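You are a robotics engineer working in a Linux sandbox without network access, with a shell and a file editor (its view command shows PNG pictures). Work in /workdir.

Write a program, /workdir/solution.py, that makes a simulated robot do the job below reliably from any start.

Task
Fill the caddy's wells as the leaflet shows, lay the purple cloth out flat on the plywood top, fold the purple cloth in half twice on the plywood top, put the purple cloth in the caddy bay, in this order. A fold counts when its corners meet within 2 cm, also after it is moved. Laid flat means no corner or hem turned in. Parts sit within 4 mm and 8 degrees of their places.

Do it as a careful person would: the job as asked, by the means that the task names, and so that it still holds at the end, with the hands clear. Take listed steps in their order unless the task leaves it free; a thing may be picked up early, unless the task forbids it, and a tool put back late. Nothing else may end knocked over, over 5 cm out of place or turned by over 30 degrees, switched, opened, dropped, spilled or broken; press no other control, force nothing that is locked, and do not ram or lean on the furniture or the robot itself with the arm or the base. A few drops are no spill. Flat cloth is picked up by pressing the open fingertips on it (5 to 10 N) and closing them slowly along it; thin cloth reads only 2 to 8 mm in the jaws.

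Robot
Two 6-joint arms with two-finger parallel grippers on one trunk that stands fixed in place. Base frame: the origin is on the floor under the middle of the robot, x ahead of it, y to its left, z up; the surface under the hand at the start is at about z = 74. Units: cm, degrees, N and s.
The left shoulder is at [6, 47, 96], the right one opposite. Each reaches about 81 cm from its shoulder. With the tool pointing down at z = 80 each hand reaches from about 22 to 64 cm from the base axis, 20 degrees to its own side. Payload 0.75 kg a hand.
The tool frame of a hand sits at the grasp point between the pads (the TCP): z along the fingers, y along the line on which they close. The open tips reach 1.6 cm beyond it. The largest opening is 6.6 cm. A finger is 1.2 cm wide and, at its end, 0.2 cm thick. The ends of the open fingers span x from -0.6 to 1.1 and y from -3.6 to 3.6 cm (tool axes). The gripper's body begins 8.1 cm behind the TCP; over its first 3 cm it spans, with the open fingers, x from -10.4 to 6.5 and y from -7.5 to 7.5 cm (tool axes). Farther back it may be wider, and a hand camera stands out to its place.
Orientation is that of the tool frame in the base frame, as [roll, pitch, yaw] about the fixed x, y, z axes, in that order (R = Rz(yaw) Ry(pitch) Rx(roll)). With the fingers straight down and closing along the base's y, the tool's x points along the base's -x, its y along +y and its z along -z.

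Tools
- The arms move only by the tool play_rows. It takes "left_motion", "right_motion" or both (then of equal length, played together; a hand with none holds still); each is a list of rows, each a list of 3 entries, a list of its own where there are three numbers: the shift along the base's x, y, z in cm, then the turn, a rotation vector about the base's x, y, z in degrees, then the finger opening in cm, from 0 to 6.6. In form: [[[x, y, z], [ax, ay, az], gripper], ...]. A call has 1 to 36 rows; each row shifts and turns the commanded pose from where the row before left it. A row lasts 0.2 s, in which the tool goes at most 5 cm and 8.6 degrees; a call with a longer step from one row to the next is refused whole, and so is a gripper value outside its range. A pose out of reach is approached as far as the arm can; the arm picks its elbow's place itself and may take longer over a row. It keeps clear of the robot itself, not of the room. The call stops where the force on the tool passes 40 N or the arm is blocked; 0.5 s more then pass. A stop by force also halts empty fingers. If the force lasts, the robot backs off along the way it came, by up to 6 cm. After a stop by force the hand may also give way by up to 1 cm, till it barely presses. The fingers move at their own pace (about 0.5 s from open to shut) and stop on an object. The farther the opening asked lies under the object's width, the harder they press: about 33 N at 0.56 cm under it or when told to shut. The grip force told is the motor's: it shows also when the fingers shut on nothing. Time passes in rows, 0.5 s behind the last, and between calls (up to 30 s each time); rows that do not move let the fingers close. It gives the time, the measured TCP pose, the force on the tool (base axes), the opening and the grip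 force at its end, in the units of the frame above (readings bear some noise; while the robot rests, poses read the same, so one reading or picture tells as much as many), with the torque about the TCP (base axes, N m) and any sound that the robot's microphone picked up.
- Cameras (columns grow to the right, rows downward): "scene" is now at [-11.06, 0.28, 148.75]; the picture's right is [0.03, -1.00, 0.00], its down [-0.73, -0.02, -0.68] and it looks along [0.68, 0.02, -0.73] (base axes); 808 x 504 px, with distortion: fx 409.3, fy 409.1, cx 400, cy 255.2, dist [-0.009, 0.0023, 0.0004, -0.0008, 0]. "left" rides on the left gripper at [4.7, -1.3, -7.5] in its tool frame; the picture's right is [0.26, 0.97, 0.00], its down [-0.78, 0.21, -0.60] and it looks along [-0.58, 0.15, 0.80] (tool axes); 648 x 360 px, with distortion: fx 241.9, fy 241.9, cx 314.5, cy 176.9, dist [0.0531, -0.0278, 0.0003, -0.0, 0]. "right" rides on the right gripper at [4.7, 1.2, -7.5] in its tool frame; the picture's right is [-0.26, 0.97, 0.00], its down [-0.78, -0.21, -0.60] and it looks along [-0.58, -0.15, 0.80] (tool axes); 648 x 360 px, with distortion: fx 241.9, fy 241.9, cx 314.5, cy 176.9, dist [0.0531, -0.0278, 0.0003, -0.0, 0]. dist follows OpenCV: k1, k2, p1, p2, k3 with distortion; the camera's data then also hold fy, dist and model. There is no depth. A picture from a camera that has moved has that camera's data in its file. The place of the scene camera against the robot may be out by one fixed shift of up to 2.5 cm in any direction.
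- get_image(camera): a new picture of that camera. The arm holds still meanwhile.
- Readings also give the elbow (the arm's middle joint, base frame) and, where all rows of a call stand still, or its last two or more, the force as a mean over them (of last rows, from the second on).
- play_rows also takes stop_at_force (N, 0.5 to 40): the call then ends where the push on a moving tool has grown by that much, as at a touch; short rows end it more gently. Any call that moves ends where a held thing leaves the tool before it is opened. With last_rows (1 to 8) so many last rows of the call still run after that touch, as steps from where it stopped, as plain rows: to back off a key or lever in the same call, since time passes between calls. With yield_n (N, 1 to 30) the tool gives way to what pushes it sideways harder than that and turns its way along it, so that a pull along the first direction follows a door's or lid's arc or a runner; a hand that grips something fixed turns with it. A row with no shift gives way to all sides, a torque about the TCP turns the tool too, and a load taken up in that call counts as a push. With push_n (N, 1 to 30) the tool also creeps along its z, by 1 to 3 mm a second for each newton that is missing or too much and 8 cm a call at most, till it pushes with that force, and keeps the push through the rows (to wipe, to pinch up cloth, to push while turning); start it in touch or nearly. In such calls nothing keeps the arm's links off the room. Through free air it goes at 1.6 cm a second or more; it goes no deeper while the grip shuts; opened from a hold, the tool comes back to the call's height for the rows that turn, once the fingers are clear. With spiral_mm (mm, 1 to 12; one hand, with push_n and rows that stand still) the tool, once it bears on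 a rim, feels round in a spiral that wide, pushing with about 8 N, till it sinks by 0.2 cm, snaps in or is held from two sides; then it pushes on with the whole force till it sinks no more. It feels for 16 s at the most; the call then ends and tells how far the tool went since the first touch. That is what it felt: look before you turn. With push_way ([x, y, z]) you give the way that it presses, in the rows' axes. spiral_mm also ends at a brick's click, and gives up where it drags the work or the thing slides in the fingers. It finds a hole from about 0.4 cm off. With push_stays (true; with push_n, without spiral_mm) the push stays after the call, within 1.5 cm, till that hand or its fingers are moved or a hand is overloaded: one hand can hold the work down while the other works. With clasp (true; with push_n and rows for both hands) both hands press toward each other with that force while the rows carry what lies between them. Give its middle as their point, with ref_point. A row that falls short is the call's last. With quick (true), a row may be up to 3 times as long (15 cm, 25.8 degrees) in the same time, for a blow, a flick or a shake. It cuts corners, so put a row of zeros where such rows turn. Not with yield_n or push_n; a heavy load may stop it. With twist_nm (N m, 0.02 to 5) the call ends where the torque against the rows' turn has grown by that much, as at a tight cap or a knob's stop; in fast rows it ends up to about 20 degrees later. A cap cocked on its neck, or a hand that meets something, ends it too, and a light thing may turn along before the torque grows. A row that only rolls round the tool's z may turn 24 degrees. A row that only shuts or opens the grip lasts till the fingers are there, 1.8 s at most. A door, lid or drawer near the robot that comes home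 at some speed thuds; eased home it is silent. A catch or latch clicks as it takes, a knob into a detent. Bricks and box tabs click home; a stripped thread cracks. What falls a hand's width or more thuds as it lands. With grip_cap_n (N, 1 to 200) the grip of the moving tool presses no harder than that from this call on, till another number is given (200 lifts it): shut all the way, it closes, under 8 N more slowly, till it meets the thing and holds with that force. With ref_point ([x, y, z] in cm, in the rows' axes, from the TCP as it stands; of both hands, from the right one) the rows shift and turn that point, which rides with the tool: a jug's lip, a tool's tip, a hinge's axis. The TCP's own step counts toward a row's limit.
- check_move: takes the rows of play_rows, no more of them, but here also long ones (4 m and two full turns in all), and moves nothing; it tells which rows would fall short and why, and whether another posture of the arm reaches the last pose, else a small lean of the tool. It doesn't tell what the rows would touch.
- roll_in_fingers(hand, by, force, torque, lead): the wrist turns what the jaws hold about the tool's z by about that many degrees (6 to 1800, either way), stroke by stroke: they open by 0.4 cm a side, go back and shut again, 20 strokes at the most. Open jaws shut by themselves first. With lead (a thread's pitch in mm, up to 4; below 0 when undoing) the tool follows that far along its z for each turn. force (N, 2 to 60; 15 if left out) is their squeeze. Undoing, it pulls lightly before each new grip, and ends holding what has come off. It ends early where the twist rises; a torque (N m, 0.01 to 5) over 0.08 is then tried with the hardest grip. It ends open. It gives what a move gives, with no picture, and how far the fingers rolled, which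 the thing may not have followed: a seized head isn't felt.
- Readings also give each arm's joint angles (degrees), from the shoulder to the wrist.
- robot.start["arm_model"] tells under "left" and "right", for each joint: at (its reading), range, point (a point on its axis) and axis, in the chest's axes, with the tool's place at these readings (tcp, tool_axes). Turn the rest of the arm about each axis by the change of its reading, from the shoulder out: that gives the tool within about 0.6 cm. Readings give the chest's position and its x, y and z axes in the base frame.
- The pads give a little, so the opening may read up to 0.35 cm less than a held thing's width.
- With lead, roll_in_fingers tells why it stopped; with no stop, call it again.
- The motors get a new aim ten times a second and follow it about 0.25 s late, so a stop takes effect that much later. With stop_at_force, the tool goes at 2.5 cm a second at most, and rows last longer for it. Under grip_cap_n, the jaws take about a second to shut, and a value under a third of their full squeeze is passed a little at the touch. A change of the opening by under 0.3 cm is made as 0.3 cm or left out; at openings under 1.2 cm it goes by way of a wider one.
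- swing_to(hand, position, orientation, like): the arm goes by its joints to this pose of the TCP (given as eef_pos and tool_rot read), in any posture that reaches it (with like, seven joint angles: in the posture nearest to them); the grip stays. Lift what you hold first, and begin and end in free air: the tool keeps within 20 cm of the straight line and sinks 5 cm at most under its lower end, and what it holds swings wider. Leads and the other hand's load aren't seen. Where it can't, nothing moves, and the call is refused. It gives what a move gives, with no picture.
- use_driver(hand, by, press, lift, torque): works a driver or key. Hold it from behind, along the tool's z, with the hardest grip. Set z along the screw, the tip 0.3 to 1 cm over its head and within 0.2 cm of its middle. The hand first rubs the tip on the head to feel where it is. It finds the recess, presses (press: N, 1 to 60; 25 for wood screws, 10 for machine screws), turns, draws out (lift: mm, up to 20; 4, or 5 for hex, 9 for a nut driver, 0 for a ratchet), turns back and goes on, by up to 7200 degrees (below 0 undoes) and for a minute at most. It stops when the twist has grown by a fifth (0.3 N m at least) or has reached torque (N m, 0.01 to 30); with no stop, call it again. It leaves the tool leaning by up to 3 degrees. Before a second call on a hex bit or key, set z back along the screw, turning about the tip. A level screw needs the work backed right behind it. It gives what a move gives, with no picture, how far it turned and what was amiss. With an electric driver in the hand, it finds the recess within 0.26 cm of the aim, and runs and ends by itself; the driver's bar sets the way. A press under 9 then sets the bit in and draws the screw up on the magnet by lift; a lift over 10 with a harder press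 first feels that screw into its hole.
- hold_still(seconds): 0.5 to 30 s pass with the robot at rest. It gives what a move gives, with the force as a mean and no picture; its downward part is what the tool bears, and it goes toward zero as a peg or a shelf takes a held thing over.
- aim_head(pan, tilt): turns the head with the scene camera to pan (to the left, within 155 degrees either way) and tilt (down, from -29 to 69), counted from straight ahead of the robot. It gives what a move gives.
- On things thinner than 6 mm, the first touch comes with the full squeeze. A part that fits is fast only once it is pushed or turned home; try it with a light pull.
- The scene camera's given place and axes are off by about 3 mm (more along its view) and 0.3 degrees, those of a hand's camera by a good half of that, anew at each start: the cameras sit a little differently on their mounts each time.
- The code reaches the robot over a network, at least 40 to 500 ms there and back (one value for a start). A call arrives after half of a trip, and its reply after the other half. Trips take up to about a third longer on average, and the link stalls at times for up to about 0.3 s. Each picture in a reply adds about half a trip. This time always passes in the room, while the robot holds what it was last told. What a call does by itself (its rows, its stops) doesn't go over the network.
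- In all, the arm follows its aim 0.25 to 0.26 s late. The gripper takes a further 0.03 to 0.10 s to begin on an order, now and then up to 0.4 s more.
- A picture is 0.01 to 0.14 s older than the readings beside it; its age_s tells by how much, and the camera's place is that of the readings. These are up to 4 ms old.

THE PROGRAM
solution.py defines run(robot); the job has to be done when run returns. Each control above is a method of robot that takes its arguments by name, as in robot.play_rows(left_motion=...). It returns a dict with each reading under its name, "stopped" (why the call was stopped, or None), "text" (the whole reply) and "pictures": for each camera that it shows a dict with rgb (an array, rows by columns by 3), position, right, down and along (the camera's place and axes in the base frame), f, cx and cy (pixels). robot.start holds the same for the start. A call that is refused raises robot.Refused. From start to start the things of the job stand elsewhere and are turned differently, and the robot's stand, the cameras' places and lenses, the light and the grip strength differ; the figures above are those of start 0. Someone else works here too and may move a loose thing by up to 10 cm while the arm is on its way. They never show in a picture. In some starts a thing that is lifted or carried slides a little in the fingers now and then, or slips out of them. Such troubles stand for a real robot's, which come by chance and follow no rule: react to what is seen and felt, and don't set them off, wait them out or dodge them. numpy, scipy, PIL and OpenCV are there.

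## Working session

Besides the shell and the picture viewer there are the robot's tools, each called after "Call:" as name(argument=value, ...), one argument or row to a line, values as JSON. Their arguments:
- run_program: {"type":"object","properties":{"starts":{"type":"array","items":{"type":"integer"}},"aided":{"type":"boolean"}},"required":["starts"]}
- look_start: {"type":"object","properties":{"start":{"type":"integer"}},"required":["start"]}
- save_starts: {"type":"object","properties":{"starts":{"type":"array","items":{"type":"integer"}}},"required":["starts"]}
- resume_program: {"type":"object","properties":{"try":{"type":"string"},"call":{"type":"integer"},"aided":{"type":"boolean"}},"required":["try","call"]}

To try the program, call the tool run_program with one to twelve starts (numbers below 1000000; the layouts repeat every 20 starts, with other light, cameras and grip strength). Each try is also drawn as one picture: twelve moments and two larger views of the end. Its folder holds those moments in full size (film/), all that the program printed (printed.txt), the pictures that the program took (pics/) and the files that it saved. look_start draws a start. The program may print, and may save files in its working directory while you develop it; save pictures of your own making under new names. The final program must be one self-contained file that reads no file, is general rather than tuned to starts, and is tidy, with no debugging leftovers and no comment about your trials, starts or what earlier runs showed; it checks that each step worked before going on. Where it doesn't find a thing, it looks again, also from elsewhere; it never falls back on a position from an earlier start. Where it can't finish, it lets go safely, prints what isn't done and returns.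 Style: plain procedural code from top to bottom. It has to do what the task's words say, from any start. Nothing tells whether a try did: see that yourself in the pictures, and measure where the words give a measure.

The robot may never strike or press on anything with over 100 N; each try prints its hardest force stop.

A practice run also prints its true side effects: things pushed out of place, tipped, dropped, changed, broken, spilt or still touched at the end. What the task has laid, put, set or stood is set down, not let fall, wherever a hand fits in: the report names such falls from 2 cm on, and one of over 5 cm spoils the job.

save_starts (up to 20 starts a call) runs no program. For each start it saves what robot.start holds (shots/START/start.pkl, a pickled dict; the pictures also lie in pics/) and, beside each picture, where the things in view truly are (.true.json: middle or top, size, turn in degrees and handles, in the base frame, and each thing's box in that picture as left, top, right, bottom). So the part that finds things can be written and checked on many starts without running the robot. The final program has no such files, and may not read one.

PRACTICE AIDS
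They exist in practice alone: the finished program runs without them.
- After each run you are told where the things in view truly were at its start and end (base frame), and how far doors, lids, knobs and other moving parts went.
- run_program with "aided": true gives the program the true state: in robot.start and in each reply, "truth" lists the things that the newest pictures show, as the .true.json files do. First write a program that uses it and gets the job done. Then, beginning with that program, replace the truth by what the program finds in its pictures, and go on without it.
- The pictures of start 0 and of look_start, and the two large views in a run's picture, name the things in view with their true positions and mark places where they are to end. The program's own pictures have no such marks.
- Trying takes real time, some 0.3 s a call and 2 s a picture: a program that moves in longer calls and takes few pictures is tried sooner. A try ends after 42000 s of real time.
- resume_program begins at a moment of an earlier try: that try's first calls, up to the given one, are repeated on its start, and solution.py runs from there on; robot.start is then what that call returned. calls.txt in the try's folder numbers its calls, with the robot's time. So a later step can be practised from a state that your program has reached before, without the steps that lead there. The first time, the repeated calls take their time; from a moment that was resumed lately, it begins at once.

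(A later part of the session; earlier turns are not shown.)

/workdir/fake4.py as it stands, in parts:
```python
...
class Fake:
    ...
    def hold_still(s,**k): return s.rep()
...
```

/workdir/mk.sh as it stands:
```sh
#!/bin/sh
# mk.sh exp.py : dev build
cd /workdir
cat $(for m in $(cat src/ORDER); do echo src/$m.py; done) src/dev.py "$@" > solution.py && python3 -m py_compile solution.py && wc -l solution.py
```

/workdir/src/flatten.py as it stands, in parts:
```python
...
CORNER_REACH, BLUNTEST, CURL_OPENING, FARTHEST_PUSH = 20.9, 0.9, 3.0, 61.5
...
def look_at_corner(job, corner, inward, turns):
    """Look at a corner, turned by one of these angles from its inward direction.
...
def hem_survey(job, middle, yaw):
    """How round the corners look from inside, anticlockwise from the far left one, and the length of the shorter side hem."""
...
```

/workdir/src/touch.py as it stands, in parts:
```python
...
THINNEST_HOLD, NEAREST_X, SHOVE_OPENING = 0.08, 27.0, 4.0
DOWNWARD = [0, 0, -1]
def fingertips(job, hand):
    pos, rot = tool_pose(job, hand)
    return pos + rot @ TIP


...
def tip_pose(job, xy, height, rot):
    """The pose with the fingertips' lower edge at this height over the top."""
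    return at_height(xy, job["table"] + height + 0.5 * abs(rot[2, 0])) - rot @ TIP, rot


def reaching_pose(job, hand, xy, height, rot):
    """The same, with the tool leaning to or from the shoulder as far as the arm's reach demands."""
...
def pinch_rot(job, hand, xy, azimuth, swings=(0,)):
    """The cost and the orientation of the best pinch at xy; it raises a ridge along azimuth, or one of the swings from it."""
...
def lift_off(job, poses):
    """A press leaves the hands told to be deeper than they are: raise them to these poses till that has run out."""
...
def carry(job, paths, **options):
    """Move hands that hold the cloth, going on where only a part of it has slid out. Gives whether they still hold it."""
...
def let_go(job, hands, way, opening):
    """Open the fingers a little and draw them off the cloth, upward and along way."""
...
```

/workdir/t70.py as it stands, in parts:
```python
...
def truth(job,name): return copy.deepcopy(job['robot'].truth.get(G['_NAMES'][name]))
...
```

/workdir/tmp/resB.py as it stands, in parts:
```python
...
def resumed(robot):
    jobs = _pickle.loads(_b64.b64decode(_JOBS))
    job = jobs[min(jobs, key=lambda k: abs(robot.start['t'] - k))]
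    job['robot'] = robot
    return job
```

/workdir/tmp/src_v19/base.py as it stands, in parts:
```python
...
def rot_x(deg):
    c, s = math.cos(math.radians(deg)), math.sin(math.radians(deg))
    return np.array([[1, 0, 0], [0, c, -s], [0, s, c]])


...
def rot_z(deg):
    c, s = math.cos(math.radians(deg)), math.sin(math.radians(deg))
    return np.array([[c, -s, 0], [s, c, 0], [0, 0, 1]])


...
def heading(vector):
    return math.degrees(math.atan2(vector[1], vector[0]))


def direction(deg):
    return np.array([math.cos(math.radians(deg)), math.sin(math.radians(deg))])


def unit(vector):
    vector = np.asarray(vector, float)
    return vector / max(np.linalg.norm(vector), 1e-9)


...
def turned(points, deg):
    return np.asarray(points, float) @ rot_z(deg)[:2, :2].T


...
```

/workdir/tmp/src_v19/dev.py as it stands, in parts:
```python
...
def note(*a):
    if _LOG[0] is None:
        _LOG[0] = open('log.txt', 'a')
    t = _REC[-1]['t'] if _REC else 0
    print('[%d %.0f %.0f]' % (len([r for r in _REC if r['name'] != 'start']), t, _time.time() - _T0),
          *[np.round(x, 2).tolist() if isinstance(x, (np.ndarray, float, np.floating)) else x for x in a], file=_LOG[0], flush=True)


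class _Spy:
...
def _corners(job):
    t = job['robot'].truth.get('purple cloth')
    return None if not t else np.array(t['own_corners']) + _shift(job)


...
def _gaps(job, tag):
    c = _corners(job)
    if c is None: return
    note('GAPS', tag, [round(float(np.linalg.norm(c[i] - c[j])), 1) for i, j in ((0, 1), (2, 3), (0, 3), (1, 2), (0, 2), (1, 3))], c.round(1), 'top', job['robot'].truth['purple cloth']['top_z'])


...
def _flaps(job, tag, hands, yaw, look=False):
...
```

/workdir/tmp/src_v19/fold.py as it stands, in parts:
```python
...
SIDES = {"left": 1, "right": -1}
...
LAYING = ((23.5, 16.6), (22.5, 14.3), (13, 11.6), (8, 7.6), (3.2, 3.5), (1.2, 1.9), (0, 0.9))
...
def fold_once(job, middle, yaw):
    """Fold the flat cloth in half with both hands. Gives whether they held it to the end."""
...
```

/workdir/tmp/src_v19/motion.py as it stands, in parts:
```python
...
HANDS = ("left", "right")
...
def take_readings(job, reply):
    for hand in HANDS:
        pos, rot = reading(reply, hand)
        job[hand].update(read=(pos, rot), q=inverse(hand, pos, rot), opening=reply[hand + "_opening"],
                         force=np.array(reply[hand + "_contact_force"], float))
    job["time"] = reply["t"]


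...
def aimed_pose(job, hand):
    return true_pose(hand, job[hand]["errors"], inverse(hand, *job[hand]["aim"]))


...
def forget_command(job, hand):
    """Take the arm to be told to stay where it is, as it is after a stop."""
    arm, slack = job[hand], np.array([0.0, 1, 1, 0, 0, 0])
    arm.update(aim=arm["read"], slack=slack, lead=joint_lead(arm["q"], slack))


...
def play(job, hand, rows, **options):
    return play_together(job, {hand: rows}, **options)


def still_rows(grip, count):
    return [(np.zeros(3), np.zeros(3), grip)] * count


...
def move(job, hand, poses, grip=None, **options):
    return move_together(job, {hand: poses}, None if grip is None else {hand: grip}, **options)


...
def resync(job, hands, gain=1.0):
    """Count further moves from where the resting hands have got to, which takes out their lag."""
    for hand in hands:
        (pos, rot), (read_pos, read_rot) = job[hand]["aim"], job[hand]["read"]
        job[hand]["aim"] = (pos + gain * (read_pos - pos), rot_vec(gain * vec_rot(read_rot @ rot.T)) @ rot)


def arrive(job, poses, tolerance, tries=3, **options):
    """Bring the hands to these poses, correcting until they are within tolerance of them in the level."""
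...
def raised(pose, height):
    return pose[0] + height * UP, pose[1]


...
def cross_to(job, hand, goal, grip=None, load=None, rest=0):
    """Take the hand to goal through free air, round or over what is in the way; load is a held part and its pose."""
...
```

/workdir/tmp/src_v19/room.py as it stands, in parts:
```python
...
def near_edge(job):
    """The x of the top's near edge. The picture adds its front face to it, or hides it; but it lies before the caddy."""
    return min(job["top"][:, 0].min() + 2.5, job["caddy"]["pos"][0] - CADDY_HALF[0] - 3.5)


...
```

```bash
cd /workdir && cat > exp_v3.py <<'EOF'


DEV_LIMIT = 3000


def tap(job, corner, inward, first, last, opening=0.0):
    rot = pinch_rot(job, "left", corner, inward + 90, (0, 180))[1]
    poses = [tip_pose(job, corner + inset * direction(inward), high, rot) for inset, high in ((first, 5), (first, 1.4), (last, 0.1))]
    cross_to(job, "left", poses[0], opening, rest=2)
    resync(job, ["left"])
    arrive(job, {"left": poses[1]}, 0.15, 3, step=1.5)
    move(job, "left", poses[2:], step=0.5, rest=1)
    play(job, "left", still_rows(opening, 10), push_n=8, push_way=DOWNWARD)
    c = _corners(job); k = np.argmin(np.linalg.norm(c[:, :2] - corner, axis=1))
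    note('PRESSED tip', turned(fingertips(job, "left")[:2] - corner, -inward), fingertips(job, "left")[2], 'ABCD'[k], turned(c[k, :2] - corner, -inward), c[k, 2], 'top', job['robot'].truth['purple cloth']['top_z'])
    lift_off(job, {"left": raised(poses[2], 3)})
    c = _corners(job)
    note('AFTER', 'ABCD'[k], turned(c[k, :2] - corner, -inward), c[k, 2], 'top', job['robot'].truth['purple cloth']['top_z'], 'diag', np.linalg.norm(c[k] - c[(k + 2) % 4]))


def run(robot):
    robot = _Spy(robot)
    first = robot.hold_still(seconds=0.5)
    job = resumed(robot)
    take_readings(job, first)
    for hand in HANDS:
        forget_command(job, hand)
    middle, yaw = np.array([33.61232492, 16.70117204]), 11.0
    facing = yaw + 45
    corner, inward, short, _ = look_at_corner(job, middle + CORNER_REACH * direction(facing), facing + 180, range(-90, 91, 15))
    c = _corners(job)
    note('BEFORE', turned(c[3, :2] - corner, -inward), c[3, 2], 'diag', np.linalg.norm(c[3] - c[1]))
    for a, b in ((1.0, 1.4), (2.3, 2.3), (0.5, 0.5)):
        tap(job, corner, inward, a, b)
    look_at_corner(job, corner, inward, range(-90, 91, 15))
    hem_survey(job, middle, yaw)
    fold_once(job, middle, yaw)
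    _gaps(job, 'fold1')
EOF
./mk.sh tmp/resB.py exp_v3.py
```

```text
3289 solution.py
```

Call:
resume_program(
  try="050_start155",
  call=400,
  aided=true,
)

```text
start 155: the program ran to its end; ended at 925 s after 42 calls; force stops 0; side effects: none; picture: runs/053_start155/film.png
truly, at the start (base frame, cm): wax tin middle [23.5, -53.4, 76.4], turned 83.0 degrees; pocket lube can middle [28.8, -39.9, 79.6], turned -173.0 degrees; tyre sealant bottle middle [49.7, -50.3, 78.6], turned 140.0 degrees; chrome polish bottle middle [44.2, -39.8, 78.9], turned -99.0 degrees; visor spray bottle middle [51.2, -35.8, 79.0], turned 10.0 degrees; touch-up paint bottle middle [27.0, -30.3, 77.4], turned -88.0 degrees; spare bulb case middle [55.4, -43.7, 76.9], turned -121.0 degrees; purple cloth middle [36.0, 13.9, 76.1], its own corners [[31.0, 13.5, 74.1], [34.5, 4.4, 74.1], [29.8, 14.0, 76.4], [45.8, 21.8, 74.1]], 19% lying open; plywood top top [51.0, -5.0, 74.0], turned -90.0 degrees; caddy bay top [29.6, -15.0, 74.4], turned -90.0 degrees; care kit caddy middle [36.0, -15.0, 75.5], turned -90.0 degrees; leaflet middle [71.9, -16.2, 87.3], turned -87.0 degrees
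truly, at the end (base frame, cm): wax tin middle [48.9, -8.6, 76.8], turned -131.0 degrees; pocket lube can middle [49.3, -15.7, 80.0], turned -162.0 degrees; tyre sealant bottle middle [49.3, -22.2, 79.0], turned -91.0 degrees; chrome polish bottle middle [42.6, -8.1, 79.3], turned -90.0 degrees; visor spray bottle middle [42.9, -14.0, 79.4], turned -65.0 degrees; touch-up paint bottle middle [42.9, -18.7, 77.8], turned -43.0 degrees; spare bulb case middle [42.8, -23.1, 77.3], turned -90.0 degrees; purple cloth middle [36.0, 17.4, 74.3], its own corners [[42.7, 2.7, 74.2], [42.5, 2.6, 74.1], [42.4, 32.4, 74.1], [41.2, 31.0, 74.2]], 49% lying open; plywood top top [51.0, -5.0, 74.0], turned -90.0 degrees; caddy bay top [29.7, -14.9, 74.4], turned -90.0 degrees
```

```bash
cd /workdir && grep -E "FLAPS|GAPS|STOP|BEFORE|AFTER|PRESSED|SURVEY|corner|  true" runs/053*/log.txt | cut -c1-200
```

```text
[3 832 4] corner [45.45, 33.77] -121.46 short 0.26 view 60.0 True
[3 832 4]    true D off 0.32 high 0.0 [-0.27, 0.16]
[3 832 4] BEFORE [0.01, -0.32] 74.1 diag 41.24
[8 842 16] PRESSED tip [1.15, 0.33] 74.46 D [0.13, -0.13] 74.0 top 74.8
[9 844 18] AFTER D [0.1, -0.26] 74.1 top 74.9 diag 41.16
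[13 852 27] PRESSED tip [2.21, 0.13] 74.46 D [0.1, -0.26] 74.1 top 75.0
[14 854 29] AFTER D [0.15, -0.35] 74.1 top 75.0 diag 41.1
[18 861 38] PRESSED tip [0.46, 0.29] 74.47 D [0.1, -0.26] 74.0 top 75.0
[19 863 40] AFTER D [0.15, -0.35] 74.1 top 75.0 diag 41.1
[21 865 42] corner [45.31, 33.67] -121.25 short 0.12 view 90.0 True
[21 865 42]    true D off 0.28 high 0.0 [-0.23, 0.16]
[25 877 50] SURVEY [102.08, 108.44, 98.31, 115.27] [29.73, 29.44]
[25 877 50] GAPS survey [28.8, 29.3, 29.4, 29.4, 41.4, 41.1] [[50.8, 5.0, 74.1], [22.6, -0.6, 74.1], [16.4, 28.1, 74.1], [45.1, 33.8, 74.1]] top 75.0
[30 892 60] SPOT right [36.46, 3.55] to corners [14.39, 14.49, 31.75, 31.48]
[30 892 60] SPOT left [31.43, 30.06] to corners [31.63, 31.89, 15.18, 14.15]
[35 904 85] FLAPS gathered 1 left tip [31.6, 29.9, 74.5] hold 0.22 C[-13.3, 1.8, 0.0] D[12.7, 1.5, 0.0] top 75.6
[35 904 85] FLAPS gathered 1 right tip [36.5, 4.0, 74.3] hold 0.22 A[13.0, -1.7, 0.0] B[-12.8, -1.6, 0.0] top 75.6
[37 907 100] FLAPS tent 1 left tip [31.4, 30.0, 75.4] hold 0.22 C[-13.4, 1.4, 0.0] D[12.9, 1.4, 0.0] top 76.4
[37 907 100] FLAPS tent 1 right tip [36.4, 3.7, 75.3] hold 0.22 A[13.1, -1.3, 0.0] B[-12.6, -1.5, 0.0] top 76.4
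[38 911 118] FLAPS hang 1 left tip [51.3, 31.4, 88.9] hold 0.22 C[-2.8, 1.4, 1.2] D[-2.3, -0.4, 3.0] top 90.0
[38 911 118] FLAPS hang 1 right tip [50.8, 4.4, 88.1] hold 0.22 A[3.2, -0.4, 2.0] B[2.4, 0.4, 1.7] top 90.0
[39 915 138] FLAPS laid 1 left tip [28.8, 31.5, 75.0] hold 0.22 C[12.6, 1.6, 0.0] D[11.4, 0.2, 0.1] top 76.1
[39 915 138] FLAPS laid 1 right tip [28.6, 4.4, 74.9] hold 0.22 A[13.2, -1.1, 0.1] B[13.0, -1.2, 0.0] top 76.1
[42 925 152] GAPS fold1 [0.2, 1.8, 28.3, 29.8, 29.7, 28.4] [[41.8, 3.3, 74.2], [41.6, 3.2, 74.1], [41.5, 33.0, 74.1], [40.3, 31.6, 74.2]] top 75.3
```

```bash
cd /workdir && cat > exp_v4.py <<'EOF'


DEV_LIMIT = 3000


def lift_test(job, way):
    rots = {hand: aimed_pose(job, hand)[1] for hand in HANDS}
    spots = {hand: fingertips(job, hand)[:2] for hand in HANDS}
    line = spots["left"] - spots["right"]
    centre, half = (spots["left"] + spots["right"]) / 2, np.linalg.norm(line) / 2 + 0.15
    for far, height in way:
        paths = {hand: [reaching_pose(job, hand, centre + far * direction(heading(line) - 90) + side * half * unit(line), height, rots[hand])] for hand, side in SIDES.items()}
        carry(job, paths, step=1.5, rest=2)
        _flaps(job, "at %.1f %.1f" % (far, height), HANDS, heading(line) - 90)


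def run(robot):
    robot = _Spy(robot)
    first = robot.hold_still(seconds=0.5)
    job = resumed(robot)
    take_readings(job, first)
    lift_test(job, [(0, 11), (3, 12), (4.5, 12.6), (5.5, 12.9), (6.5, 13.2), (7.5, 13.5), (8.5, 13.8), (7, 13.8), (5.5, 14.0), (5, 14.4), (5, 16)])
EOF
./mk.sh tmp/resC.py exp_v4.py
```

```text
3273 solution.py
```

Call:
resume_program(
  try="051_start155",
  call=413,
  aided=true,
)

```text
start 155: the program ran to its end; ended at 883 s after 12 calls; force stops 0; side effects: ck cloth is still touched; picture: runs/054_start155/film.png
truly, at the start (base frame, cm): wax tin middle [23.5, -53.4, 76.4], turned 83.0 degrees; pocket lube can middle [28.8, -39.9, 79.6], turned -173.0 degrees; tyre sealant bottle middle [49.7, -50.3, 78.6], turned 140.0 degrees; chrome polish bottle middle [44.2, -39.8, 78.9], turned -99.0 degrees; visor spray bottle middle [51.2, -35.8, 79.0], turned 10.0 degrees; touch-up paint bottle middle [27.0, -30.3, 77.4], turned -88.0 degrees; spare bulb case middle [55.4, -43.7, 76.9], turned -121.0 degrees; purple cloth middle [36.0, 13.9, 76.1], its own corners [[31.0, 13.5, 74.1], [34.5, 4.4, 74.1], [29.8, 14.0, 76.4], [45.8, 21.8, 74.1]], 19% lying open; plywood top top [51.0, -5.0, 74.0], turned -90.0 degrees; caddy bay top [29.6, -15.0, 74.4], turned -90.0 degrees; care kit caddy middle [36.0, -15.0, 75.5], turned -90.0 degrees; leaflet middle [71.9, -16.2, 87.3], turned -87.0 degrees
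truly, at the end (base frame, cm): wax tin middle [48.9, -8.6, 76.8], turned -131.0 degrees; pocket lube can middle [49.3, -15.7, 80.0], turned -162.0 degrees; tyre sealant bottle middle [49.3, -22.2, 79.0], turned -91.0 degrees; chrome polish bottle middle [42.6, -8.1, 79.3], turned -90.0 degrees; visor spray bottle middle [42.9, -14.0, 79.4], turned -65.0 degrees; touch-up paint bottle middle [42.9, -18.7, 77.8], turned -43.0 degrees; spare bulb case middle [42.8, -23.1, 77.3], turned -90.0 degrees; purple cloth middle [40.0, 17.5, 82.8], its own corners [[45.1, 3.7, 76.2], [44.7, 4.4, 76.0], [36.0, 32.0, 76.1], [36.4, 30.6, 77.7]], 11% lying open; plywood top top [51.0, -5.0, 74.0], turned -90.0 degrees; caddy bay top [29.7, -14.9, 74.4], turned -90.0 degrees; care kit caddy middle [36.1, -14.9, 75.5], turned -90.0 degrees; leaflet middle [71.9, -16.2, 87.3], turned -87.0 degrees
```

```bash
cd /workdir && grep -E "FLAPS" runs/054*/log.txt | grep left | cut -c1-200;  grep -E "FLAPS" runs/054*/log.txt | grep right | cut -c1-200
```

```text
[2 868 20] FLAPS at 0.0 11.0 left tip [31.5, 30.2, 84.9] hold 0.22 C[-7.0, 1.5, 0.0] D[6.5, 1.3, 0.0] top 85.9
[3 869 27] FLAPS at 3.0 12.0 left tip [34.5, 30.8, 86.0] hold 0.22 C[-6.1, 1.4, 0.0] D[3.3, 1.1, 0.0] top 87.0
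[4 871 35] FLAPS at 4.5 12.6 left tip [36.0, 31.1, 86.6] hold 0.22 C[-5.2, 1.5, 0.0] D[1.3, 1.0, 0.0] top 87.6
[5 872 40] FLAPS at 5.5 12.9 left tip [37.0, 31.3, 86.9] hold 0.22 C[-4.5, 1.7, 0.0] D[0.2, 0.9, 0.2] top 87.9
[6 874 45] FLAPS at 6.5 13.2 left tip [37.9, 31.5, 87.3] hold 0.22 C[-3.9, 1.7, 0.0] D[-1.6, 0.1, 0.7] top 88.2
[7 876 48] FLAPS at 7.5 13.5 left tip [39.0, 31.8, 87.6] hold 0.22 C[-3.0, 1.7, 0.0] D[-2.4, 0.2, 1.3] top 88.6
[8 877 51] FLAPS at 8.5 13.8 left tip [39.9, 31.9, 87.8] hold 0.22 C[-2.2, 1.5, 0.0] D[-1.8, 0.1, 1.6] top 88.8
[9 878 55] FLAPS at 7.0 13.8 left tip [38.5, 31.6, 87.8] hold 0.22 C[-2.2, 1.4, 0.1] D[-1.2, 0.0, 1.6] top 88.7
[10 880 59] FLAPS at 5.5 14.0 left tip [37.1, 31.3, 88.1] hold 0.22 C[-0.8, 1.5, 0.1] D[-0.8, 0.1, 1.7] top 89.0
[11 881 63] FLAPS at 5.0 14.4 left tip [36.6, 31.1, 88.4] hold 0.22 C[-0.8, 1.7, 0.5] D[-0.8, 0.2, 2.1] top 89.4
[12 883 68] FLAPS at 5.0 16.0 left tip [36.5, 31.2, 90.0] hold 0.22 C[-1.0, 1.7, 2.0] D[-1.0, 0.3, 3.6] top 90.9
[2 868 20] FLAPS at 0.0 11.0 right tip [36.8, 3.6, 84.0] hold 0.22 A[7.3, -0.8, 0.0] B[-6.7, -1.0, 0.0] top 85.9
[3 869 27] FLAPS at 3.0 12.0 right tip [39.8, 4.4, 85.2] hold 0.22 A[4.1, -1.0, 0.0] B[-5.4, -1.1, 0.0] top 87.0
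[4 871 35] FLAPS at 4.5 12.6 right tip [41.3, 4.8, 86.0] hold 0.22 A[2.6, -1.1, 0.0] B[-4.4, -1.3, 0.0] top 87.6
[5 872 40] FLAPS at 5.5 12.9 right tip [42.2, 4.9, 86.0] hold 0.22 A[1.7, -1.0, 0.0] B[-4.5, -1.0, 0.0] top 87.9
[6 874 45] FLAPS at 6.5 13.2 right tip [43.1, 5.0, 86.2] hold 0.22 A[0.8, -0.9, 0.0] B[-3.6, -1.0, 0.0] top 88.2
[7 876 48] FLAPS at 7.5 13.5 right tip [44.0, 5.3, 86.6] hold 0.22 A[-0.3, -1.0, 0.0] B[-2.6, -1.0, 0.0] top 88.6
[8 877 51] FLAPS at 8.5 13.8 right tip [45.1, 5.4, 86.9] hold 0.22 A[-0.3, -1.1, 0.2] B[-1.1, -0.6, 0.0] top 88.8
[9 878 55] FLAPS at 7.0 13.8 right tip [43.5, 5.2, 86.9] hold 0.22 A[1.7, -1.2, 0.2] B[1.1, -0.2, 0.0] top 88.7
[10 880 59] FLAPS at 5.5 14.0 right tip [42.2, 4.9, 87.3] hold 0.22 A[2.5, -1.1, 0.6] B[2.3, -0.1, 0.4] top 89.0
[11 881 63] FLAPS at 5.0 14.4 right tip [41.7, 4.8, 87.6] hold 0.22 A[2.1, -1.1, 0.6] B[2.0, -0.4, 0.5] top 89.4
[12 883 68] FLAPS at 5.0 16.0 right tip [41.6, 4.7, 89.0] hold 0.22 A[2.3, -0.9, 2.1] B[2.1, -0.1, 1.9] top 90.9
```

```bash
cd /workdir && for d in runs/041_start1* runs/044_start1* runs/045_start1*; do grep -h -m2 "FLAPS hang 1" $d/log.txt | sed -e "s/^.*hang 1/${d:5}/" -e 's/top.*//' ; done | awk '{printf "%s%s", $0, (NR%2? " | " : "\n")}' | sed -e 's/| 0.._start... /| /' | cut -c1-200
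```

```text
041_start101 left tip [54.6, 34.7, 88.8] hold 0.16 A[0.4, 1.2, 1.1] B[1.3, 0.2, 1.3]  | right tip [54.3, 8.0, 88.7] hold 0.2 C[-1.3, -1.9, 0.9] D[-2.5, -1.4, 1.0] 
041_start103 left tip [51.4, 38.3, 89.1] hold 0.22 A[-0.7, 0.3, 1.5] B[-2.1, 0.0, 1.8]  | right tip [51.1, 11.3, 88.2] hold 0.26 C[1.9, -0.0, 1.6] D[4.0, -0.0, 2.3] 
041_start107 left tip [51.6, 37.8, 89.1] hold 0.16 A[0.0, 0.6, 1.6] D[0.0, 0.8, 1.9]  | right tip [51.1, 11.1, 88.1] hold 0.2 B[-2.8, 0.1, 1.3] C[1.2, -1.9, 1.2] 
041_start109 left tip [51.8, 38.8, 89.1] hold 0.22 A[-0.7, 1.6, 1.6] B[-1.0, 1.3, 1.8]  | right tip [51.3, 12.9, 88.8] hold 0.22 C[-0.4, -2.1, 0.9] D[1.3, -1.8, 1.5] 
041_start113 left tip [51.0, 28.8, 88.9] hold 0.21 A[0.0, 0.5, 0.7] B[-1.1, 0.5, 0.9]  | right tip [51.0, 1.5, 88.8] hold 0.23 C[0.4, -1.7, 1.9] D[3.5, -0.7, 2.0] 
041_start115 left tip [51.2, 29.0, 89.2] hold 0.24 A[-0.7, 1.1, 1.2] D[-0.9, -1.4, 2.0]  | right tip [50.8, 1.6, 87.7] hold 0.22 B[-0.9, -0.2, 1.6] C[-1.1, -0.4, 0.3] 
041_start116 left tip [51.5, 39.2, 89.0] hold 0.2 C[-1.6, 1.4, 1.8] D[-0.4, 1.4, 1.7]  | right tip [51.1, 12.8, 88.1] hold 0.2 A[3.1, -0.6, 0.6] B[1.8, 0.3, 0.5] 
041_start119 left tip [51.4, 38.9, 88.6] hold 0.23 A[-0.8, 1.2, 1.1] B[-0.6, 1.1, 1.2]  | right tip [51.4, 12.9, 88.8] hold 0.23 C[1.1, -2.3, 1.7] D[-2.4, -2.0, 2.2] 
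044_start140 left tip [51.2, 33.1, 89.1] hold 0.22 A[-2.3, 1.5, 1.6] B[-1.7, 0.2, 2.3]  | right tip [50.9, 6.5, 88.3] hold 0.22 C[-1.1, -1.2, 0.9] D[1.4, -0.9, 1.2] 
044_start141 left tip [53.2, 31.9, 88.8] hold 0.22 A[-1.0, 0.8, 1.1] D[-2.1, -0.2, 2.0]  | right tip [53.2, 5.0, 89.1] hold 0.22 B[0.3, -1.6, 2.6] C[0.2, -1.5, 1.7] 
044_start142 left tip [51.8, 42.1, 88.9] hold 0.19 A[-1.2, 1.1, 1.8] B[-1.5, 0.4, 1.4]  | right tip [51.4, 16.1, 88.8] hold 0.19 C[0.9, -0.8, 1.4] D[3.9, -0.4, 3.0] 
044_start143 left tip [51.6, 41.9, 89.1] hold 0.21 A[-2.0, -0.0, 1.5] B[-2.0, -0.8, 1.8]  | right tip [51.6, 15.4, 90.2] hold 0.19 C[2.5, -1.5, 3.3] D[2.4, -1.1, 3.6] 
044_start144 left tip [51.4, 36.8, 88.8] hold 0.24 A[-1.2, 2.1, 1.5] D[-0.4, 1.9, 1.2]  | right tip [51.3, 11.5, 88.3] hold 0.2 B[-0.9, -1.4, 1.1] C[2.0, -1.5, 0.8] 
044_start145 left tip [51.5, 40.6, 88.9] hold 0.22 A[-1.3, 0.7, 1.3] D[0.1, 0.4, 1.3]  | right tip [51.0, 14.5, 88.3] hold 0.23 B[2.0, -1.5, 2.2] C[2.7, -2.3, 1.8] 
044_start146 left tip [51.1, 23.9, 88.6] hold 0.25 A[-1.5, 1.6, 1.5] D[-1.6, 0.9, 1.2]  | right tip [51.0, -3.1, 88.1] hold 0.25 B[0.8, -1.0, 0.7] C[-0.8, -1.1, 0.6] 
044_start147 left tip [51.4, 40.4, 89.0] hold 0.21 A[-0.9, 0.6, 1.1] B[-1.5, 0.5, 1.2]  | right tip [51.3, 13.7, 88.9] hold 0.21 C[-0.3, -2.0, 1.7] D[1.8, -1.7, 2.6] 
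044_start148 left tip [51.8, 40.1, 88.9] hold 0.22 B[-0.9, 0.6, 1.2] C[-1.0, 1.0, 1.1]  | right tip [51.7, 13.6, 88.9] hold 0.22 A[1.5, -2.1, 1.5] D[0.6, -1.3, 0.8] 
044_start149 left tip [51.4, 39.7, 88.6] hold 0.21 A[-0.5, 1.4, 1.0] B[-0.9, 1.3, 1.2]  | right tip [51.6, 13.4, 88.6] hold 0.23 C[0.4, -1.7, 0.4] D[1.6, -1.1, 0.9] 
044_start150 left tip [51.5, 35.8, 89.0] hold 0.2 A[0.6, 0.4, 1.0] B[-1.3, 0.8, 1.1]  | right tip [51.2, 8.8, 88.2] hold 0.23 C[-1.2, -1.6, 0.8] D[3.2, -0.8, 1.2] 
045_start152 left tip [51.3, 27.4, 89.3] hold 0.2 A[2.1, 1.5, 1.8] B[2.1, 1.2, 1.7]  | right tip [50.9, 0.2, 87.8] hold 0.24 C[-0.0, -0.5, 0.6] D[-0.5, 0.1, 0.8] 
045_start153 left tip [51.2, 28.2, 89.2] hold 0.21 A[-1.2, 1.4, 1.3] B[-1.3, 1.4, 1.3]  | right tip [51.2, 1.1, 88.4] hold 0.24 C[1.6, -0.0, 0.8] D[2.3, 0.2, 0.9] 
045_start154 left tip [51.9, 40.9, 89.0] hold 0.22 B[-1.3, 1.1, 1.6] C[-1.2, 0.5, 1.4]  | right tip [51.3, 14.8, 88.5] hold 0.2 A[-0.5, -2.0, 0.8] D[4.1, -0.9, 5.4] 
045_start155 left tip [51.4, 28.1, 89.6] hold 0.22 C[-2.2, 2.3, 2.0] D[-2.0, 0.5, 3.2]  | right tip [50.6, 1.0, 87.4] hold 0.25 A[1.8, 0.1, 0.5] B[1.6, 0.9, 0.6] 
045_start156 left tip [51.6, 39.4, 89.2] hold 0.21 A[0.3, 1.9, 1.9] D[-0.1, 0.8, 1.9]  | right tip [51.2, 13.5, 88.6] hold 0.22 B[1.7, -1.4, 1.5] C[0.6, -1.4, 0.7] 
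045_start157 left tip [54.7, 32.6, 89.1] hold 0.2 A[-2.6, 0.7, 1.7] B[-1.8, -0.7, 3.0]  | right tip [54.3, 5.8, 88.1] hold 0.23 C[1.6, -1.0, 0.7] D[-0.8, -1.3, 0.8] 
045_start158 left tip [51.5, 34.3, 89.0] hold 0.2 A[-1.2, 1.2, 1.5] D[-1.1, 1.1, 1.4]  | right tip [51.3, 7.6, 88.7] hold 0.22 B[-3.9, -0.1, 1.9] C[1.4, -1.4, 1.4] 
045_start159 left tip [51.8, 38.8, 89.2] hold 0.24 A[-1.4, 1.5, 1.6] D[-0.6, 1.4, 1.9]  | right tip [51.4, 13.2, 88.7] hold 0.21 B[0.4, -1.8, 1.4] C[2.2, -1.8, 1.2] 
045_start160 left tip [51.3, 31.9, 89.0] hold 0.23 C[-0.9, 1.6, 1.7] D[-3.7, 1.0, 2.3]  | right tip [51.1, 4.8, 87.9] hold 0.25 A[-2.1, -0.7, 0.8] B[-1.2, -0.3, 1.6] 
045_start161 left tip [53.8, 33.4, 89.1] hold 0.21 A[-0.9, 1.4, 1.6] B[-0.6, 0.7, 1.8]  | right tip [53.5, 7.0, 89.1] hold 0.18 C[2.4, -0.7, 1.3] D[2.2, 0.2, 1.3] 
045_start162 left tip [51.7, 46.2, 88.9] hold 0.22 A[-1.6, 0.7, 1.4] D[-0.8, 0.3, 1.4]  | right tip [51.5, 19.7, 89.4] hold 0.2 B[1.9, -1.2, 1.8] C[3.3, -1.8, 2.4] 
045_start163 left tip [51.4, 37.5, 89.2] hold 0.23 B[-1.2, 0.5, 1.8] C[-0.9, 1.0, 1.5]  | right tip [51.2, 10.9, 88.8] hold 0.23 A[0.6, -1.8, 1.9] D[2.6, -1.0, 2.6] 
```

```bash
cd /workdir && cat > exp_v5.py <<'EOF'


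DEV_LIMIT = 3000


def lift_test(job, leans):
    rots = {hand: aimed_pose(job, hand)[1] for hand in HANDS}
    spots = {hand: fingertips(job, hand)[:2] for hand in HANDS}
    line = spots["left"] - spots["right"]
    centre, half = (spots["left"] + spots["right"]) / 2, np.linalg.norm(line) / 2 + 0.15
    end = np.array([max(NEAREST_X + 1.5 + abs(rots["right"][2, 0]), near_edge(job) + 1.5), centre[1] + 1])
    stops = [(centre, heading(line), 11), (centre, heading(line), LAYING[0][1])] + [(end + [short, 0], 90, height) for short, height in LAYING]
    shares = (1, 1, 1, 1, 1, 1, 0.5, 0.2, 0)
    paths = {hand: [reaching_pose(job, hand, xy + side * half * direction(along), height, leans[hand](share) @ rot_z(along - heading(line)) @ rots[hand])
                    for (xy, along, height), share in zip(stops, shares)] for hand, side in SIDES.items()}
    for hand in HANDS: note('TOOL', hand, [p[1][:, 2].round(2).tolist() for p in paths[hand]])
    for a, b, tag in ((0, 2, 'lifted'), (2, 4, 'hang 1'), (4, 5, 'landed')):
        carry(job, {hand: path[a:b] for hand, path in paths.items()}, step=2.8 if a < 4 else 2.2, rest=1)
        _flaps(job, tag, HANDS, 0)
    carry(job, {hand: path[5:] for hand, path in paths.items()}, step=2.2, rest=1)
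    _flaps(job, "laid 1", HANDS, 0)
    let_go(job, HANDS, 0.8 * direction(180), 2.0)
    _gaps(job, 'fold1')


def run(robot):
    robot = _Spy(robot)
    first = robot.hold_still(seconds=0.5)
    job = resumed(robot)
    take_readings(job, first)
    lift_test(job, {'left': lambda s: rot_x(-30 * s), 'right': lambda s: np.eye(3)})
EOF
./mk.sh tmp/resC.py exp_v5.py
```

```text
3282 solution.py
```

Call:
resume_program(
  try="051_start155",
  call=413,
  aided=true,
)

```text
start 155: the program ran to its end; ended at 879 s after 7 calls; force stops 0; side effects: none; picture: runs/055_start155/film.png
truly, at the start (base frame, cm): wax tin middle [23.5, -53.4, 76.4], turned 83.0 degrees; pocket lube can middle [28.8, -39.9, 79.6], turned -173.0 degrees; tyre sealant bottle middle [49.7, -50.3, 78.6], turned 140.0 degrees; chrome polish bottle middle [44.2, -39.8, 78.9], turned -99.0 degrees; visor spray bottle middle [51.2, -35.8, 79.0], turned 10.0 degrees; touch-up paint bottle middle [27.0, -30.3, 77.4], turned -88.0 degrees; spare bulb case middle [55.4, -43.7, 76.9], turned -121.0 degrees; purple cloth middle [36.0, 13.9, 76.1], its own corners [[31.0, 13.5, 74.1], [34.5, 4.4, 74.1], [29.8, 14.0, 76.4], [45.8, 21.8, 74.1]], 19% lying open; plywood top top [51.0, -5.0, 74.0], turned -90.0 degrees; caddy bay top [29.6, -15.0, 74.4], turned -90.0 degrees; care kit caddy middle [36.0, -15.0, 75.5], turned -90.0 degrees; leaflet middle [71.9, -16.2, 87.3], turned -87.0 degrees
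truly, at the end (base frame, cm): pocket lube can middle [49.3, -15.7, 80.0], turned -162.0 degrees; tyre sealant bottle middle [49.3, -22.2, 79.0], turned -91.0 degrees; chrome polish bottle middle [42.6, -8.1, 79.3], turned -90.0 degrees; visor spray bottle middle [42.9, -14.0, 79.4], turned -65.0 degrees; touch-up paint bottle middle [42.9, -18.7, 77.8], turned -43.0 degrees; spare bulb case middle [42.8, -23.1, 77.3], turned -90.0 degrees; purple cloth middle [36.2, 17.4, 74.3], its own corners [[43.3, 2.8, 74.2], [43.4, 3.1, 74.1], [42.2, 32.6, 74.1], [40.9, 31.2, 74.2]], 50% lying open; caddy bay top [29.7, -14.9, 74.4], turned -90.0 degrees; care kit caddy middle [36.1, -14.9, 75.5], turned -90.0 degrees
```

```bash
cd /workdir && grep -E "FLAPS|GAPS|TOOL" runs/055*/log.txt | cut -c1-260
```

```text
[1 865 7] TOOL left [[-0.0, -0.5, -0.87], [-0.0, -0.5, -0.87], [-0.0, -0.5, -0.87], [-0.0, -0.5, -0.87], [-0.0, -0.5, -0.87], [-0.0, -0.5, -0.87], [-0.0, -0.26, -0.97], [-0.0, -0.1, -0.99], [-0.0, 0.0, -1.0]]
[1 865 7] TOOL right [[0.02, 0.12, -0.99], [0.05, 0.17, -0.98], [0.33, 0.45, -0.83], [0.3, 0.42, -0.86], [0.1, 0.21, -0.97], [0.04, 0.12, -0.99], [0.01, 0.08, -1.0], [0.01, 0.08, -1.0], [0.01, 0.08, -1.0]]
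[2 868 15] FLAPS lifted left tip [31.6, 30.2, 90.7] hold 0.22 C[-1.5, 1.7, 3.1] D[-1.1, 0.2, 4.9] top 91.7
[2 868 15] FLAPS lifted right tip [36.8, 3.6, 89.6] hold 0.22 A[1.4, -0.1, 2.2] B[1.1, 0.5, 2.1] top 91.7
[3 871 25] FLAPS hang 1 left tip [51.2, 31.6, 88.8] hold 0.22 C[-2.2, 2.0, 1.3] D[-1.8, 0.5, 3.1] top 89.8
[3 871 25] FLAPS hang 1 right tip [50.6, 4.5, 87.0] hold 0.22 A[0.6, -0.4, 0.3] B[0.5, 0.2, 0.2] top 89.8
[4 873 32] FLAPS landed left tip [41.8, 31.6, 85.8] hold 0.22 C[4.4, 2.0, 0.0] D[3.0, 0.6, 0.7] top 86.8
[4 873 32] FLAPS landed right tip [41.3, 4.8, 84.6] hold 0.22 A[6.3, -0.8, 0.0] B[5.8, -0.5, 0.0] top 86.8
[5 876 42] FLAPS laid 1 left tip [28.8, 31.5, 75.1] hold 0.22 C[12.5, 1.8, 0.0] D[11.2, 0.4, 0.1] top 75.9
[5 876 42] FLAPS laid 1 right tip [28.9, 4.6, 74.4] hold 0.22 A[13.3, -1.3, 0.1] B[13.4, -1.0, 0.0] top 75.9
[7 879 50] GAPS fold1 [0.3, 1.9, 28.5, 29.5, 29.8, 28.2] [[42.4, 3.4, 74.2], [42.5, 3.7, 74.1], [41.3, 33.2, 74.1], [40.0, 31.8, 74.2]] top 75.4
```

```bash
cd /workdir && cat t104.py; grep -E "closer|gathered|SEE|lay " runs/041_start115/log.txt | head -20 | cut -c1-260
```

```text
# t104.py batch... : every corner of every first fold: row, history, hang and final shortfall
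import re,ast,glob,sys,numpy as np
for b in sys.argv[1:]:
  for d in sorted(glob.glob('runs/%s_start*'%b)):
    L=open(d+'/log.txt').read().split('\n')
    hist={c:'' for c in 'ABCD'};flat=None;hang={};laid={};last=None;surv=None
    for i,l in enumerate(L):
        if re.search(r'\] lay \[',l): hist={c:h[-12:]+'|' for c,h in hist.items()}
        m=re.search(r'corner \[.*short ([\d.]+) view (-?[\d.]+)',l)
        if m:
            t=re.search(r'true (\w) off ([\d.]+) high (-?[\d.]+)',L[i+1])
            if t:
                inside=abs(float(m[2]))>150
                last=t[1]
                hist[t[1]]+=(' <%.1f/%.1f z%.1f>' if inside else ' %.1f/%.1f z%.1f')%(float(m[1]),float(t[2]),float(t[3]))
        if 'GAPS flat' in l: flat=np.array(ast.literal_eval(re.search(r'(\[\[.*\]\])',l)[1]));hang={};laid={}
        for tag,D in(('hang 1',hang),('laid 1',laid)):
            if 'FLAPS '+tag in l:
                for c,v in re.findall(r' ([A-D])(\[[^\]]*\])',l): D[c]=(np.array(ast.literal_eval(v)),'left' in l)
        if 'GAPS fold1' in l and len(hang)==4 and len(laid)==4:
            mid=flat.mean(0)
            for k,c in enumerate('ABCD'):
                o=[x for x in 'ABCD' if x!=c and hang[x][1]==hang[c][1]][0]
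                dh=hang[c][0]-hang[o][0];dl=laid[c][0]-laid[o][0];sg=1 if hang[c][1] else -1
                short=(-dl[0]-dl[1]*sg)/2**.5
                if short>0.9 or '<' in hist[c] or flat[k,2]>74.55:
                    print(d[5:],c,'near' if flat[k,0]<mid[0] else 'far ','L' if hang[c][1] else 'R','z%.1f'%(flat[k,2]-74.1),'hang dx %+.1f dz %+.1f'%(dh[0],dh[2]),'SHORT %+.1f'%short,'**' if short>1.5 else '  ',hist[c][-95:])
[202 339 277] SEE 0.2 24.61 0 open 0.19 top 79.3 [[32.0, 14.0, 74.1], [35.5, 4.9, 74.1], [30.8, 14.5, 76.4], [46.8, 22.3, 74.1]] sides [17.0, 9.7, 10.9, 17.9]
[204 344 280] closer 4.75 [-1.6, 0.57]
[206 354 296] gathered [([45.15, 22.62, 74.58], 0.39, [1.3, -2.0, 10.2])]
[206 354 296] lay [-1.0, 0.0] [47.0, 45.0] [43, 9, 42, 15, 8]
[212 370 331] SEE 0.38 32.09 0 open 0.4 top 77.9 [[55.7, 50.2, 74.1], [53.1, 40.6, 74.1], [40.4, 48.4, 74.1], [29.8, 46.3, 74.1]] sides [26.2, 9.9, 14.9, 10.8]
[214 373 334] closer 3.05 [-0.17, -0.42]
[216 381 351] gathered [([56.48, 42.4, 74.67], 0.22, [-8.0, 0.6, 9.3])]
[216 381 351] lay [1.0, 0.0] [47.0, 45.0] [34, 12, 49, 14, 4]
[221 394 378] SEE 0.4 33.44 0 open 0.39 top 76.9 [[47.9, 42.1, 74.2], [62.0, 46.2, 74.1], [40.5, 48.2, 74.6], [34.3, 41.6, 74.1]] sides [13.6, 14.7, 21.6, 9.1]
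[223 397 380] closer 2.25 [0.16, -0.12]
[225 412 421] gathered [([36.72, 42.21, 74.67], 0.27, [-4.0, 1.4, 9.6])]
[225 412 421] lay [-1.0, 0.0] [47.0, 45.0] [42, 9, 42, 15, 8]
[230 425 446] SEE 0.38 30.75 0 open 0.34 top 78.7 [[53.5, 41.7, 75.3], [53.4, 46.9, 74.3], [48.8, 35.0, 74.1], [30.1, 42.6, 74.6]] sides [23.4, 5.3, 12.8, 20.2]
[236 443 469] SEE 0.61 35.66 0 open 0.62 top 76.5 [[46.6, 25.2, 76.4], [46.5, 16.3, 74.1], [28.2, -4.0, 75.7], [25.6, 19.0, 74.1]] sides [22.0, 9.2, 27.4, 23.2]
[242 459 495] SEE 0.71 35.65 0 open 0.74 top 78.3 [[57.0, 47.4, 75.1], [67.2, 50.7, 74.1], [67.6, 22.7, 74.1], [45.5, 28.4, 74.1]] sides [22.2, 10.8, 28.0, 22.8]
[248 476 519] SEE 0.71 35.67 0 open 0.72 top 78.1 [[38.1, 21.6, 75.6], [45.4, 28.5, 74.1], [59.2, 4.1, 74.1], [36.5, -1.0, 74.8]] sides [22.7, 10.2, 28.0, 23.3]
[254 490 536] SEE 0.68 35.93 1 open 0.7 top 78.4 [[30.5, 25.7, 75.6], [31.1, 34.5, 74.1], [55.6, 20.5, 74.1], [38.9, 4.7, 74.9]] sides [22.6, 8.9, 28.2, 23.0]
[260 506 558] SEE 0.77 39.7 2 open 0.79 top 76.9 [[39.6, 29.3, 74.1], [42.4, 47.7, 74.1], [68.9, 56.6, 74.1], [64.5, 33.0, 74.6]] sides [25.2, 18.6, 28.0, 24.0]
[266 523 581] SEE 0.94 40.86 3 open 0.95 top 75.5 [[28.3, 13.6, 74.1], [45.1, 35.0, 74.1], [68.9, 20.1, 74.1], [51.9, 3.8, 74.2]] sides [25.6, 27.2, 28.1, 23.6]
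[272 536 602] SEE 0.95 40.5 0 open 0.97 top 75.5 [[21.8, 25.0, 74.1], [32.1, 50.5, 74.1], [58.9, 43.1, 74.1], [47.5, 22.3, 74.2]] sides [25.8, 27.5, 27.8, 23.7]
```

```bash
cd /workdir && cat > t106.py <<'EOF'
# t106.py batch... : per run the pinched corners, the dressings, and each corner's curl at the hang
import re,ast,glob,sys,numpy as np
for b in sys.argv[1:]:
  for d in sorted(glob.glob('runs/%s_start*'%b)):
    L=open(d+'/log.txt').read().split('\n')
    ev=[];c=None;flat=None;hang={};laid={};surv=None
    for i,l in enumerate(L):
        if '] SEE' in l and 'open' in l: c=np.array(ast.literal_eval(re.search(r'(\[\[.*\]\])',l)[1]))
        m=re.search(r'gathered \[\(\[(.*?)\], ([\d.]+),',l)
        if m and 'lay [' in L[i+1]:
            p=np.array(ast.literal_eval(m[1]));dd=np.linalg.norm(c[:,:2]-p[:2],axis=1);k=dd.argmin()
            ev.append('%s%.0f/%.1f'%('abcd'[k],dd[k],float(m[2])) if dd[k]<7 else '-')
        m=re.search(r'corner \[.*short ([\d.]+) view (-?[\d.]+)',l)
        if m and abs(float(m[2]))>150:
            t=re.search(r'true (\w) off ([\d.]+) high (-?[\d.]+)',L[i+1])
            if t: ev.append('<%s in%.1f off%.1f z%.1f>'%(t[1],float(m[1]),float(t[2]),float(t[3])))
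        if 'shoved' in l and 'tuck' in L[i-1]: ev.append('HEM')
        if 'SURVEY' in l: surv=re.search(r'SURVEY (\[.*?\])',l)[1]
        if 'GAPS flat' in l: flat=np.array(ast.literal_eval(re.search(r'(\[\[.*\]\])',l)[1]));hang={};laid={}
        for tag,D in(('hang 1',hang),('laid 1',laid)):
            if 'FLAPS '+tag in l:
                for n,v in re.findall(r' ([A-D])(\[[^\]]*\])',l): D[n]=(np.array(ast.literal_eval(v)),'left' in l)
        if 'GAPS fold1' in l and len(hang)==4 and len(laid)==4:
            mid=flat.mean(0);out=[]
            for k,n in enumerate('ABCD'):
                o=[x for x in 'ABCD' if x!=n and hang[x][1]==hang[n][1]][0]
                dh=hang[n][0]-hang[o][0];dl=laid[n][0]-laid[o][0];sg=1 if hang[n][1] else -1
                short=(-dl[0]-dl[1]*sg)/2**.5;hs=(dh[2]-dh[1]*sg)/2**.5
                if hs>0.7 or short>1.1: out.append('%s %s%s h%.1f l%.1f%s'%(n,'n' if flat[k,0]<mid[0] else 'f','L' if hang[n][1] else 'R',hs,short,'**' if short>1.5 else ''))
            print(d[10+4:],' '.join(ev),'=>',' | '.join(out), surv and [round(x) for x in ast.literal_eval(surv)] or '');break
EOF
python3 t106.py 041 044 045
```

```text
101 d5/0.8 b3/0.5 d7/0.4 b5/0.4 d3/0.2 HEM => B fL h0.8 l0.4 
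103 d1/0.8 b3/1.1 d1/0.8 a1/0.3 c2/0.9 b1/0.2 b2/0.4 d2/0.2 <A in0.5 off0.7 z1.2> <A in0.3 off0.7 z1.3> <B in2.3 off4.6 z1.7> <A in0.2 off1.9 z1.6> =>  
107 d3/0.2 c3/0.2 a6/0.8 c3/0.2 b3/0.2 d3/0.2 => B nR h1.5 l1.0 
109 d3/0.2 =>  
113 d3/0.2 b3/0.2 => D fR h0.8 l-0.4 
115 d2/0.4 b4/0.2 d2/0.3 HEM => B fR h1.1 l0.5 | D nL h2.3 l2.2** 
116 d5/0.3 b2/0.2 HEM =>  
119 d2/0.8 HEM =>  
140 d3/0.2 <B in1.4 off2.2 z0.0> => B nL h1.4 l1.9** 
141 d6/0.8 b3/0.3 d2/0.2 <D in0.8 off1.8 z0.9> => D nL h1.3 l0.7 
142 d1/0.8 b2/0.3 <C in0.2 off0.8 z1.0> a3/0.3 => D fR h1.4 l0.4 
143 d2/0.9 b3/0.4 <B in0.6 off1.2 z0.0> => B fL h0.8 l0.0 
144 d3/0.3 =>  
145 d3/0.3 b3/0.2 HEM <D in0.1 off1.0 z0.9> => B nR h0.8 l1.6** 
146 d4/0.4 b2/0.3 =>  
147 d4/0.9 => D fR h0.8 l0.1 
148 d3/1.1 b2/0.2 HEM <B in0.1 off1.6 z1.7> =>  
149 d3/0.2 => D fR h0.8 l0.1 
150 d2/0.3 => D fR h0.8 l-0.1 
152 d3/0.8 b3/0.2 HEM =>  [109, 95, 103, 110]
153 d6/0.8 b3/0.2 HEM =>  [101, 93, 98, 98]
154 d3/0.7 b3/0.1 d5/0.8 c3/0.3 <D in1.3 off1.8 z0.0> HEM HEM => D fR h4.0 l2.3** [101, 105, 99, 126]
155 d2/0.4 a5/0.9 c3/0.2 <D in3.0 off6.4 z0.0> => D fL h2.1 l1.9** [106, 104, 100, 115]
156 d4/0.9 b3/1.1 d3/0.2 d2/0.2 HEM => D nL h0.8 l0.6 [98, 98, 88, 93]
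157 d4/0.8 a3/0.3 - b1/0.8 d5/0.9 - c3/0.2 - c3/0.2 HEM <B in1.3 off2.1 z0.0> => B fL h1.9 l0.0 [114, 101, 94, 92]
158 d3/0.3 => B nR h1.3 l2.5** [104, 98, 93, 87]
159 d2/0.8 a3/0.2 =>  [112, 90, 86, 97]
160 d3/0.2 - a3/0.2 c7/0.9 d2/0.2 a3/0.2 <B in1.1 off1.1 z0.0> => B fR h0.8 l0.6 | D nL h0.8 l0.2 [100, 99, 87, 120]
161 d5/0.9 b2/0.1 a2/0.2 =>  [112, 105, 100, 106]
162 d1/0.8 b3/0.9 <D in0.3 off1.9 z1.6> =>  [93, 98, 99, 92]
163 d1/0.7 b3/0.8 a1/0.2 HEM => D fR h1.1 l-0.1 [90, 89, 93, 96]
```

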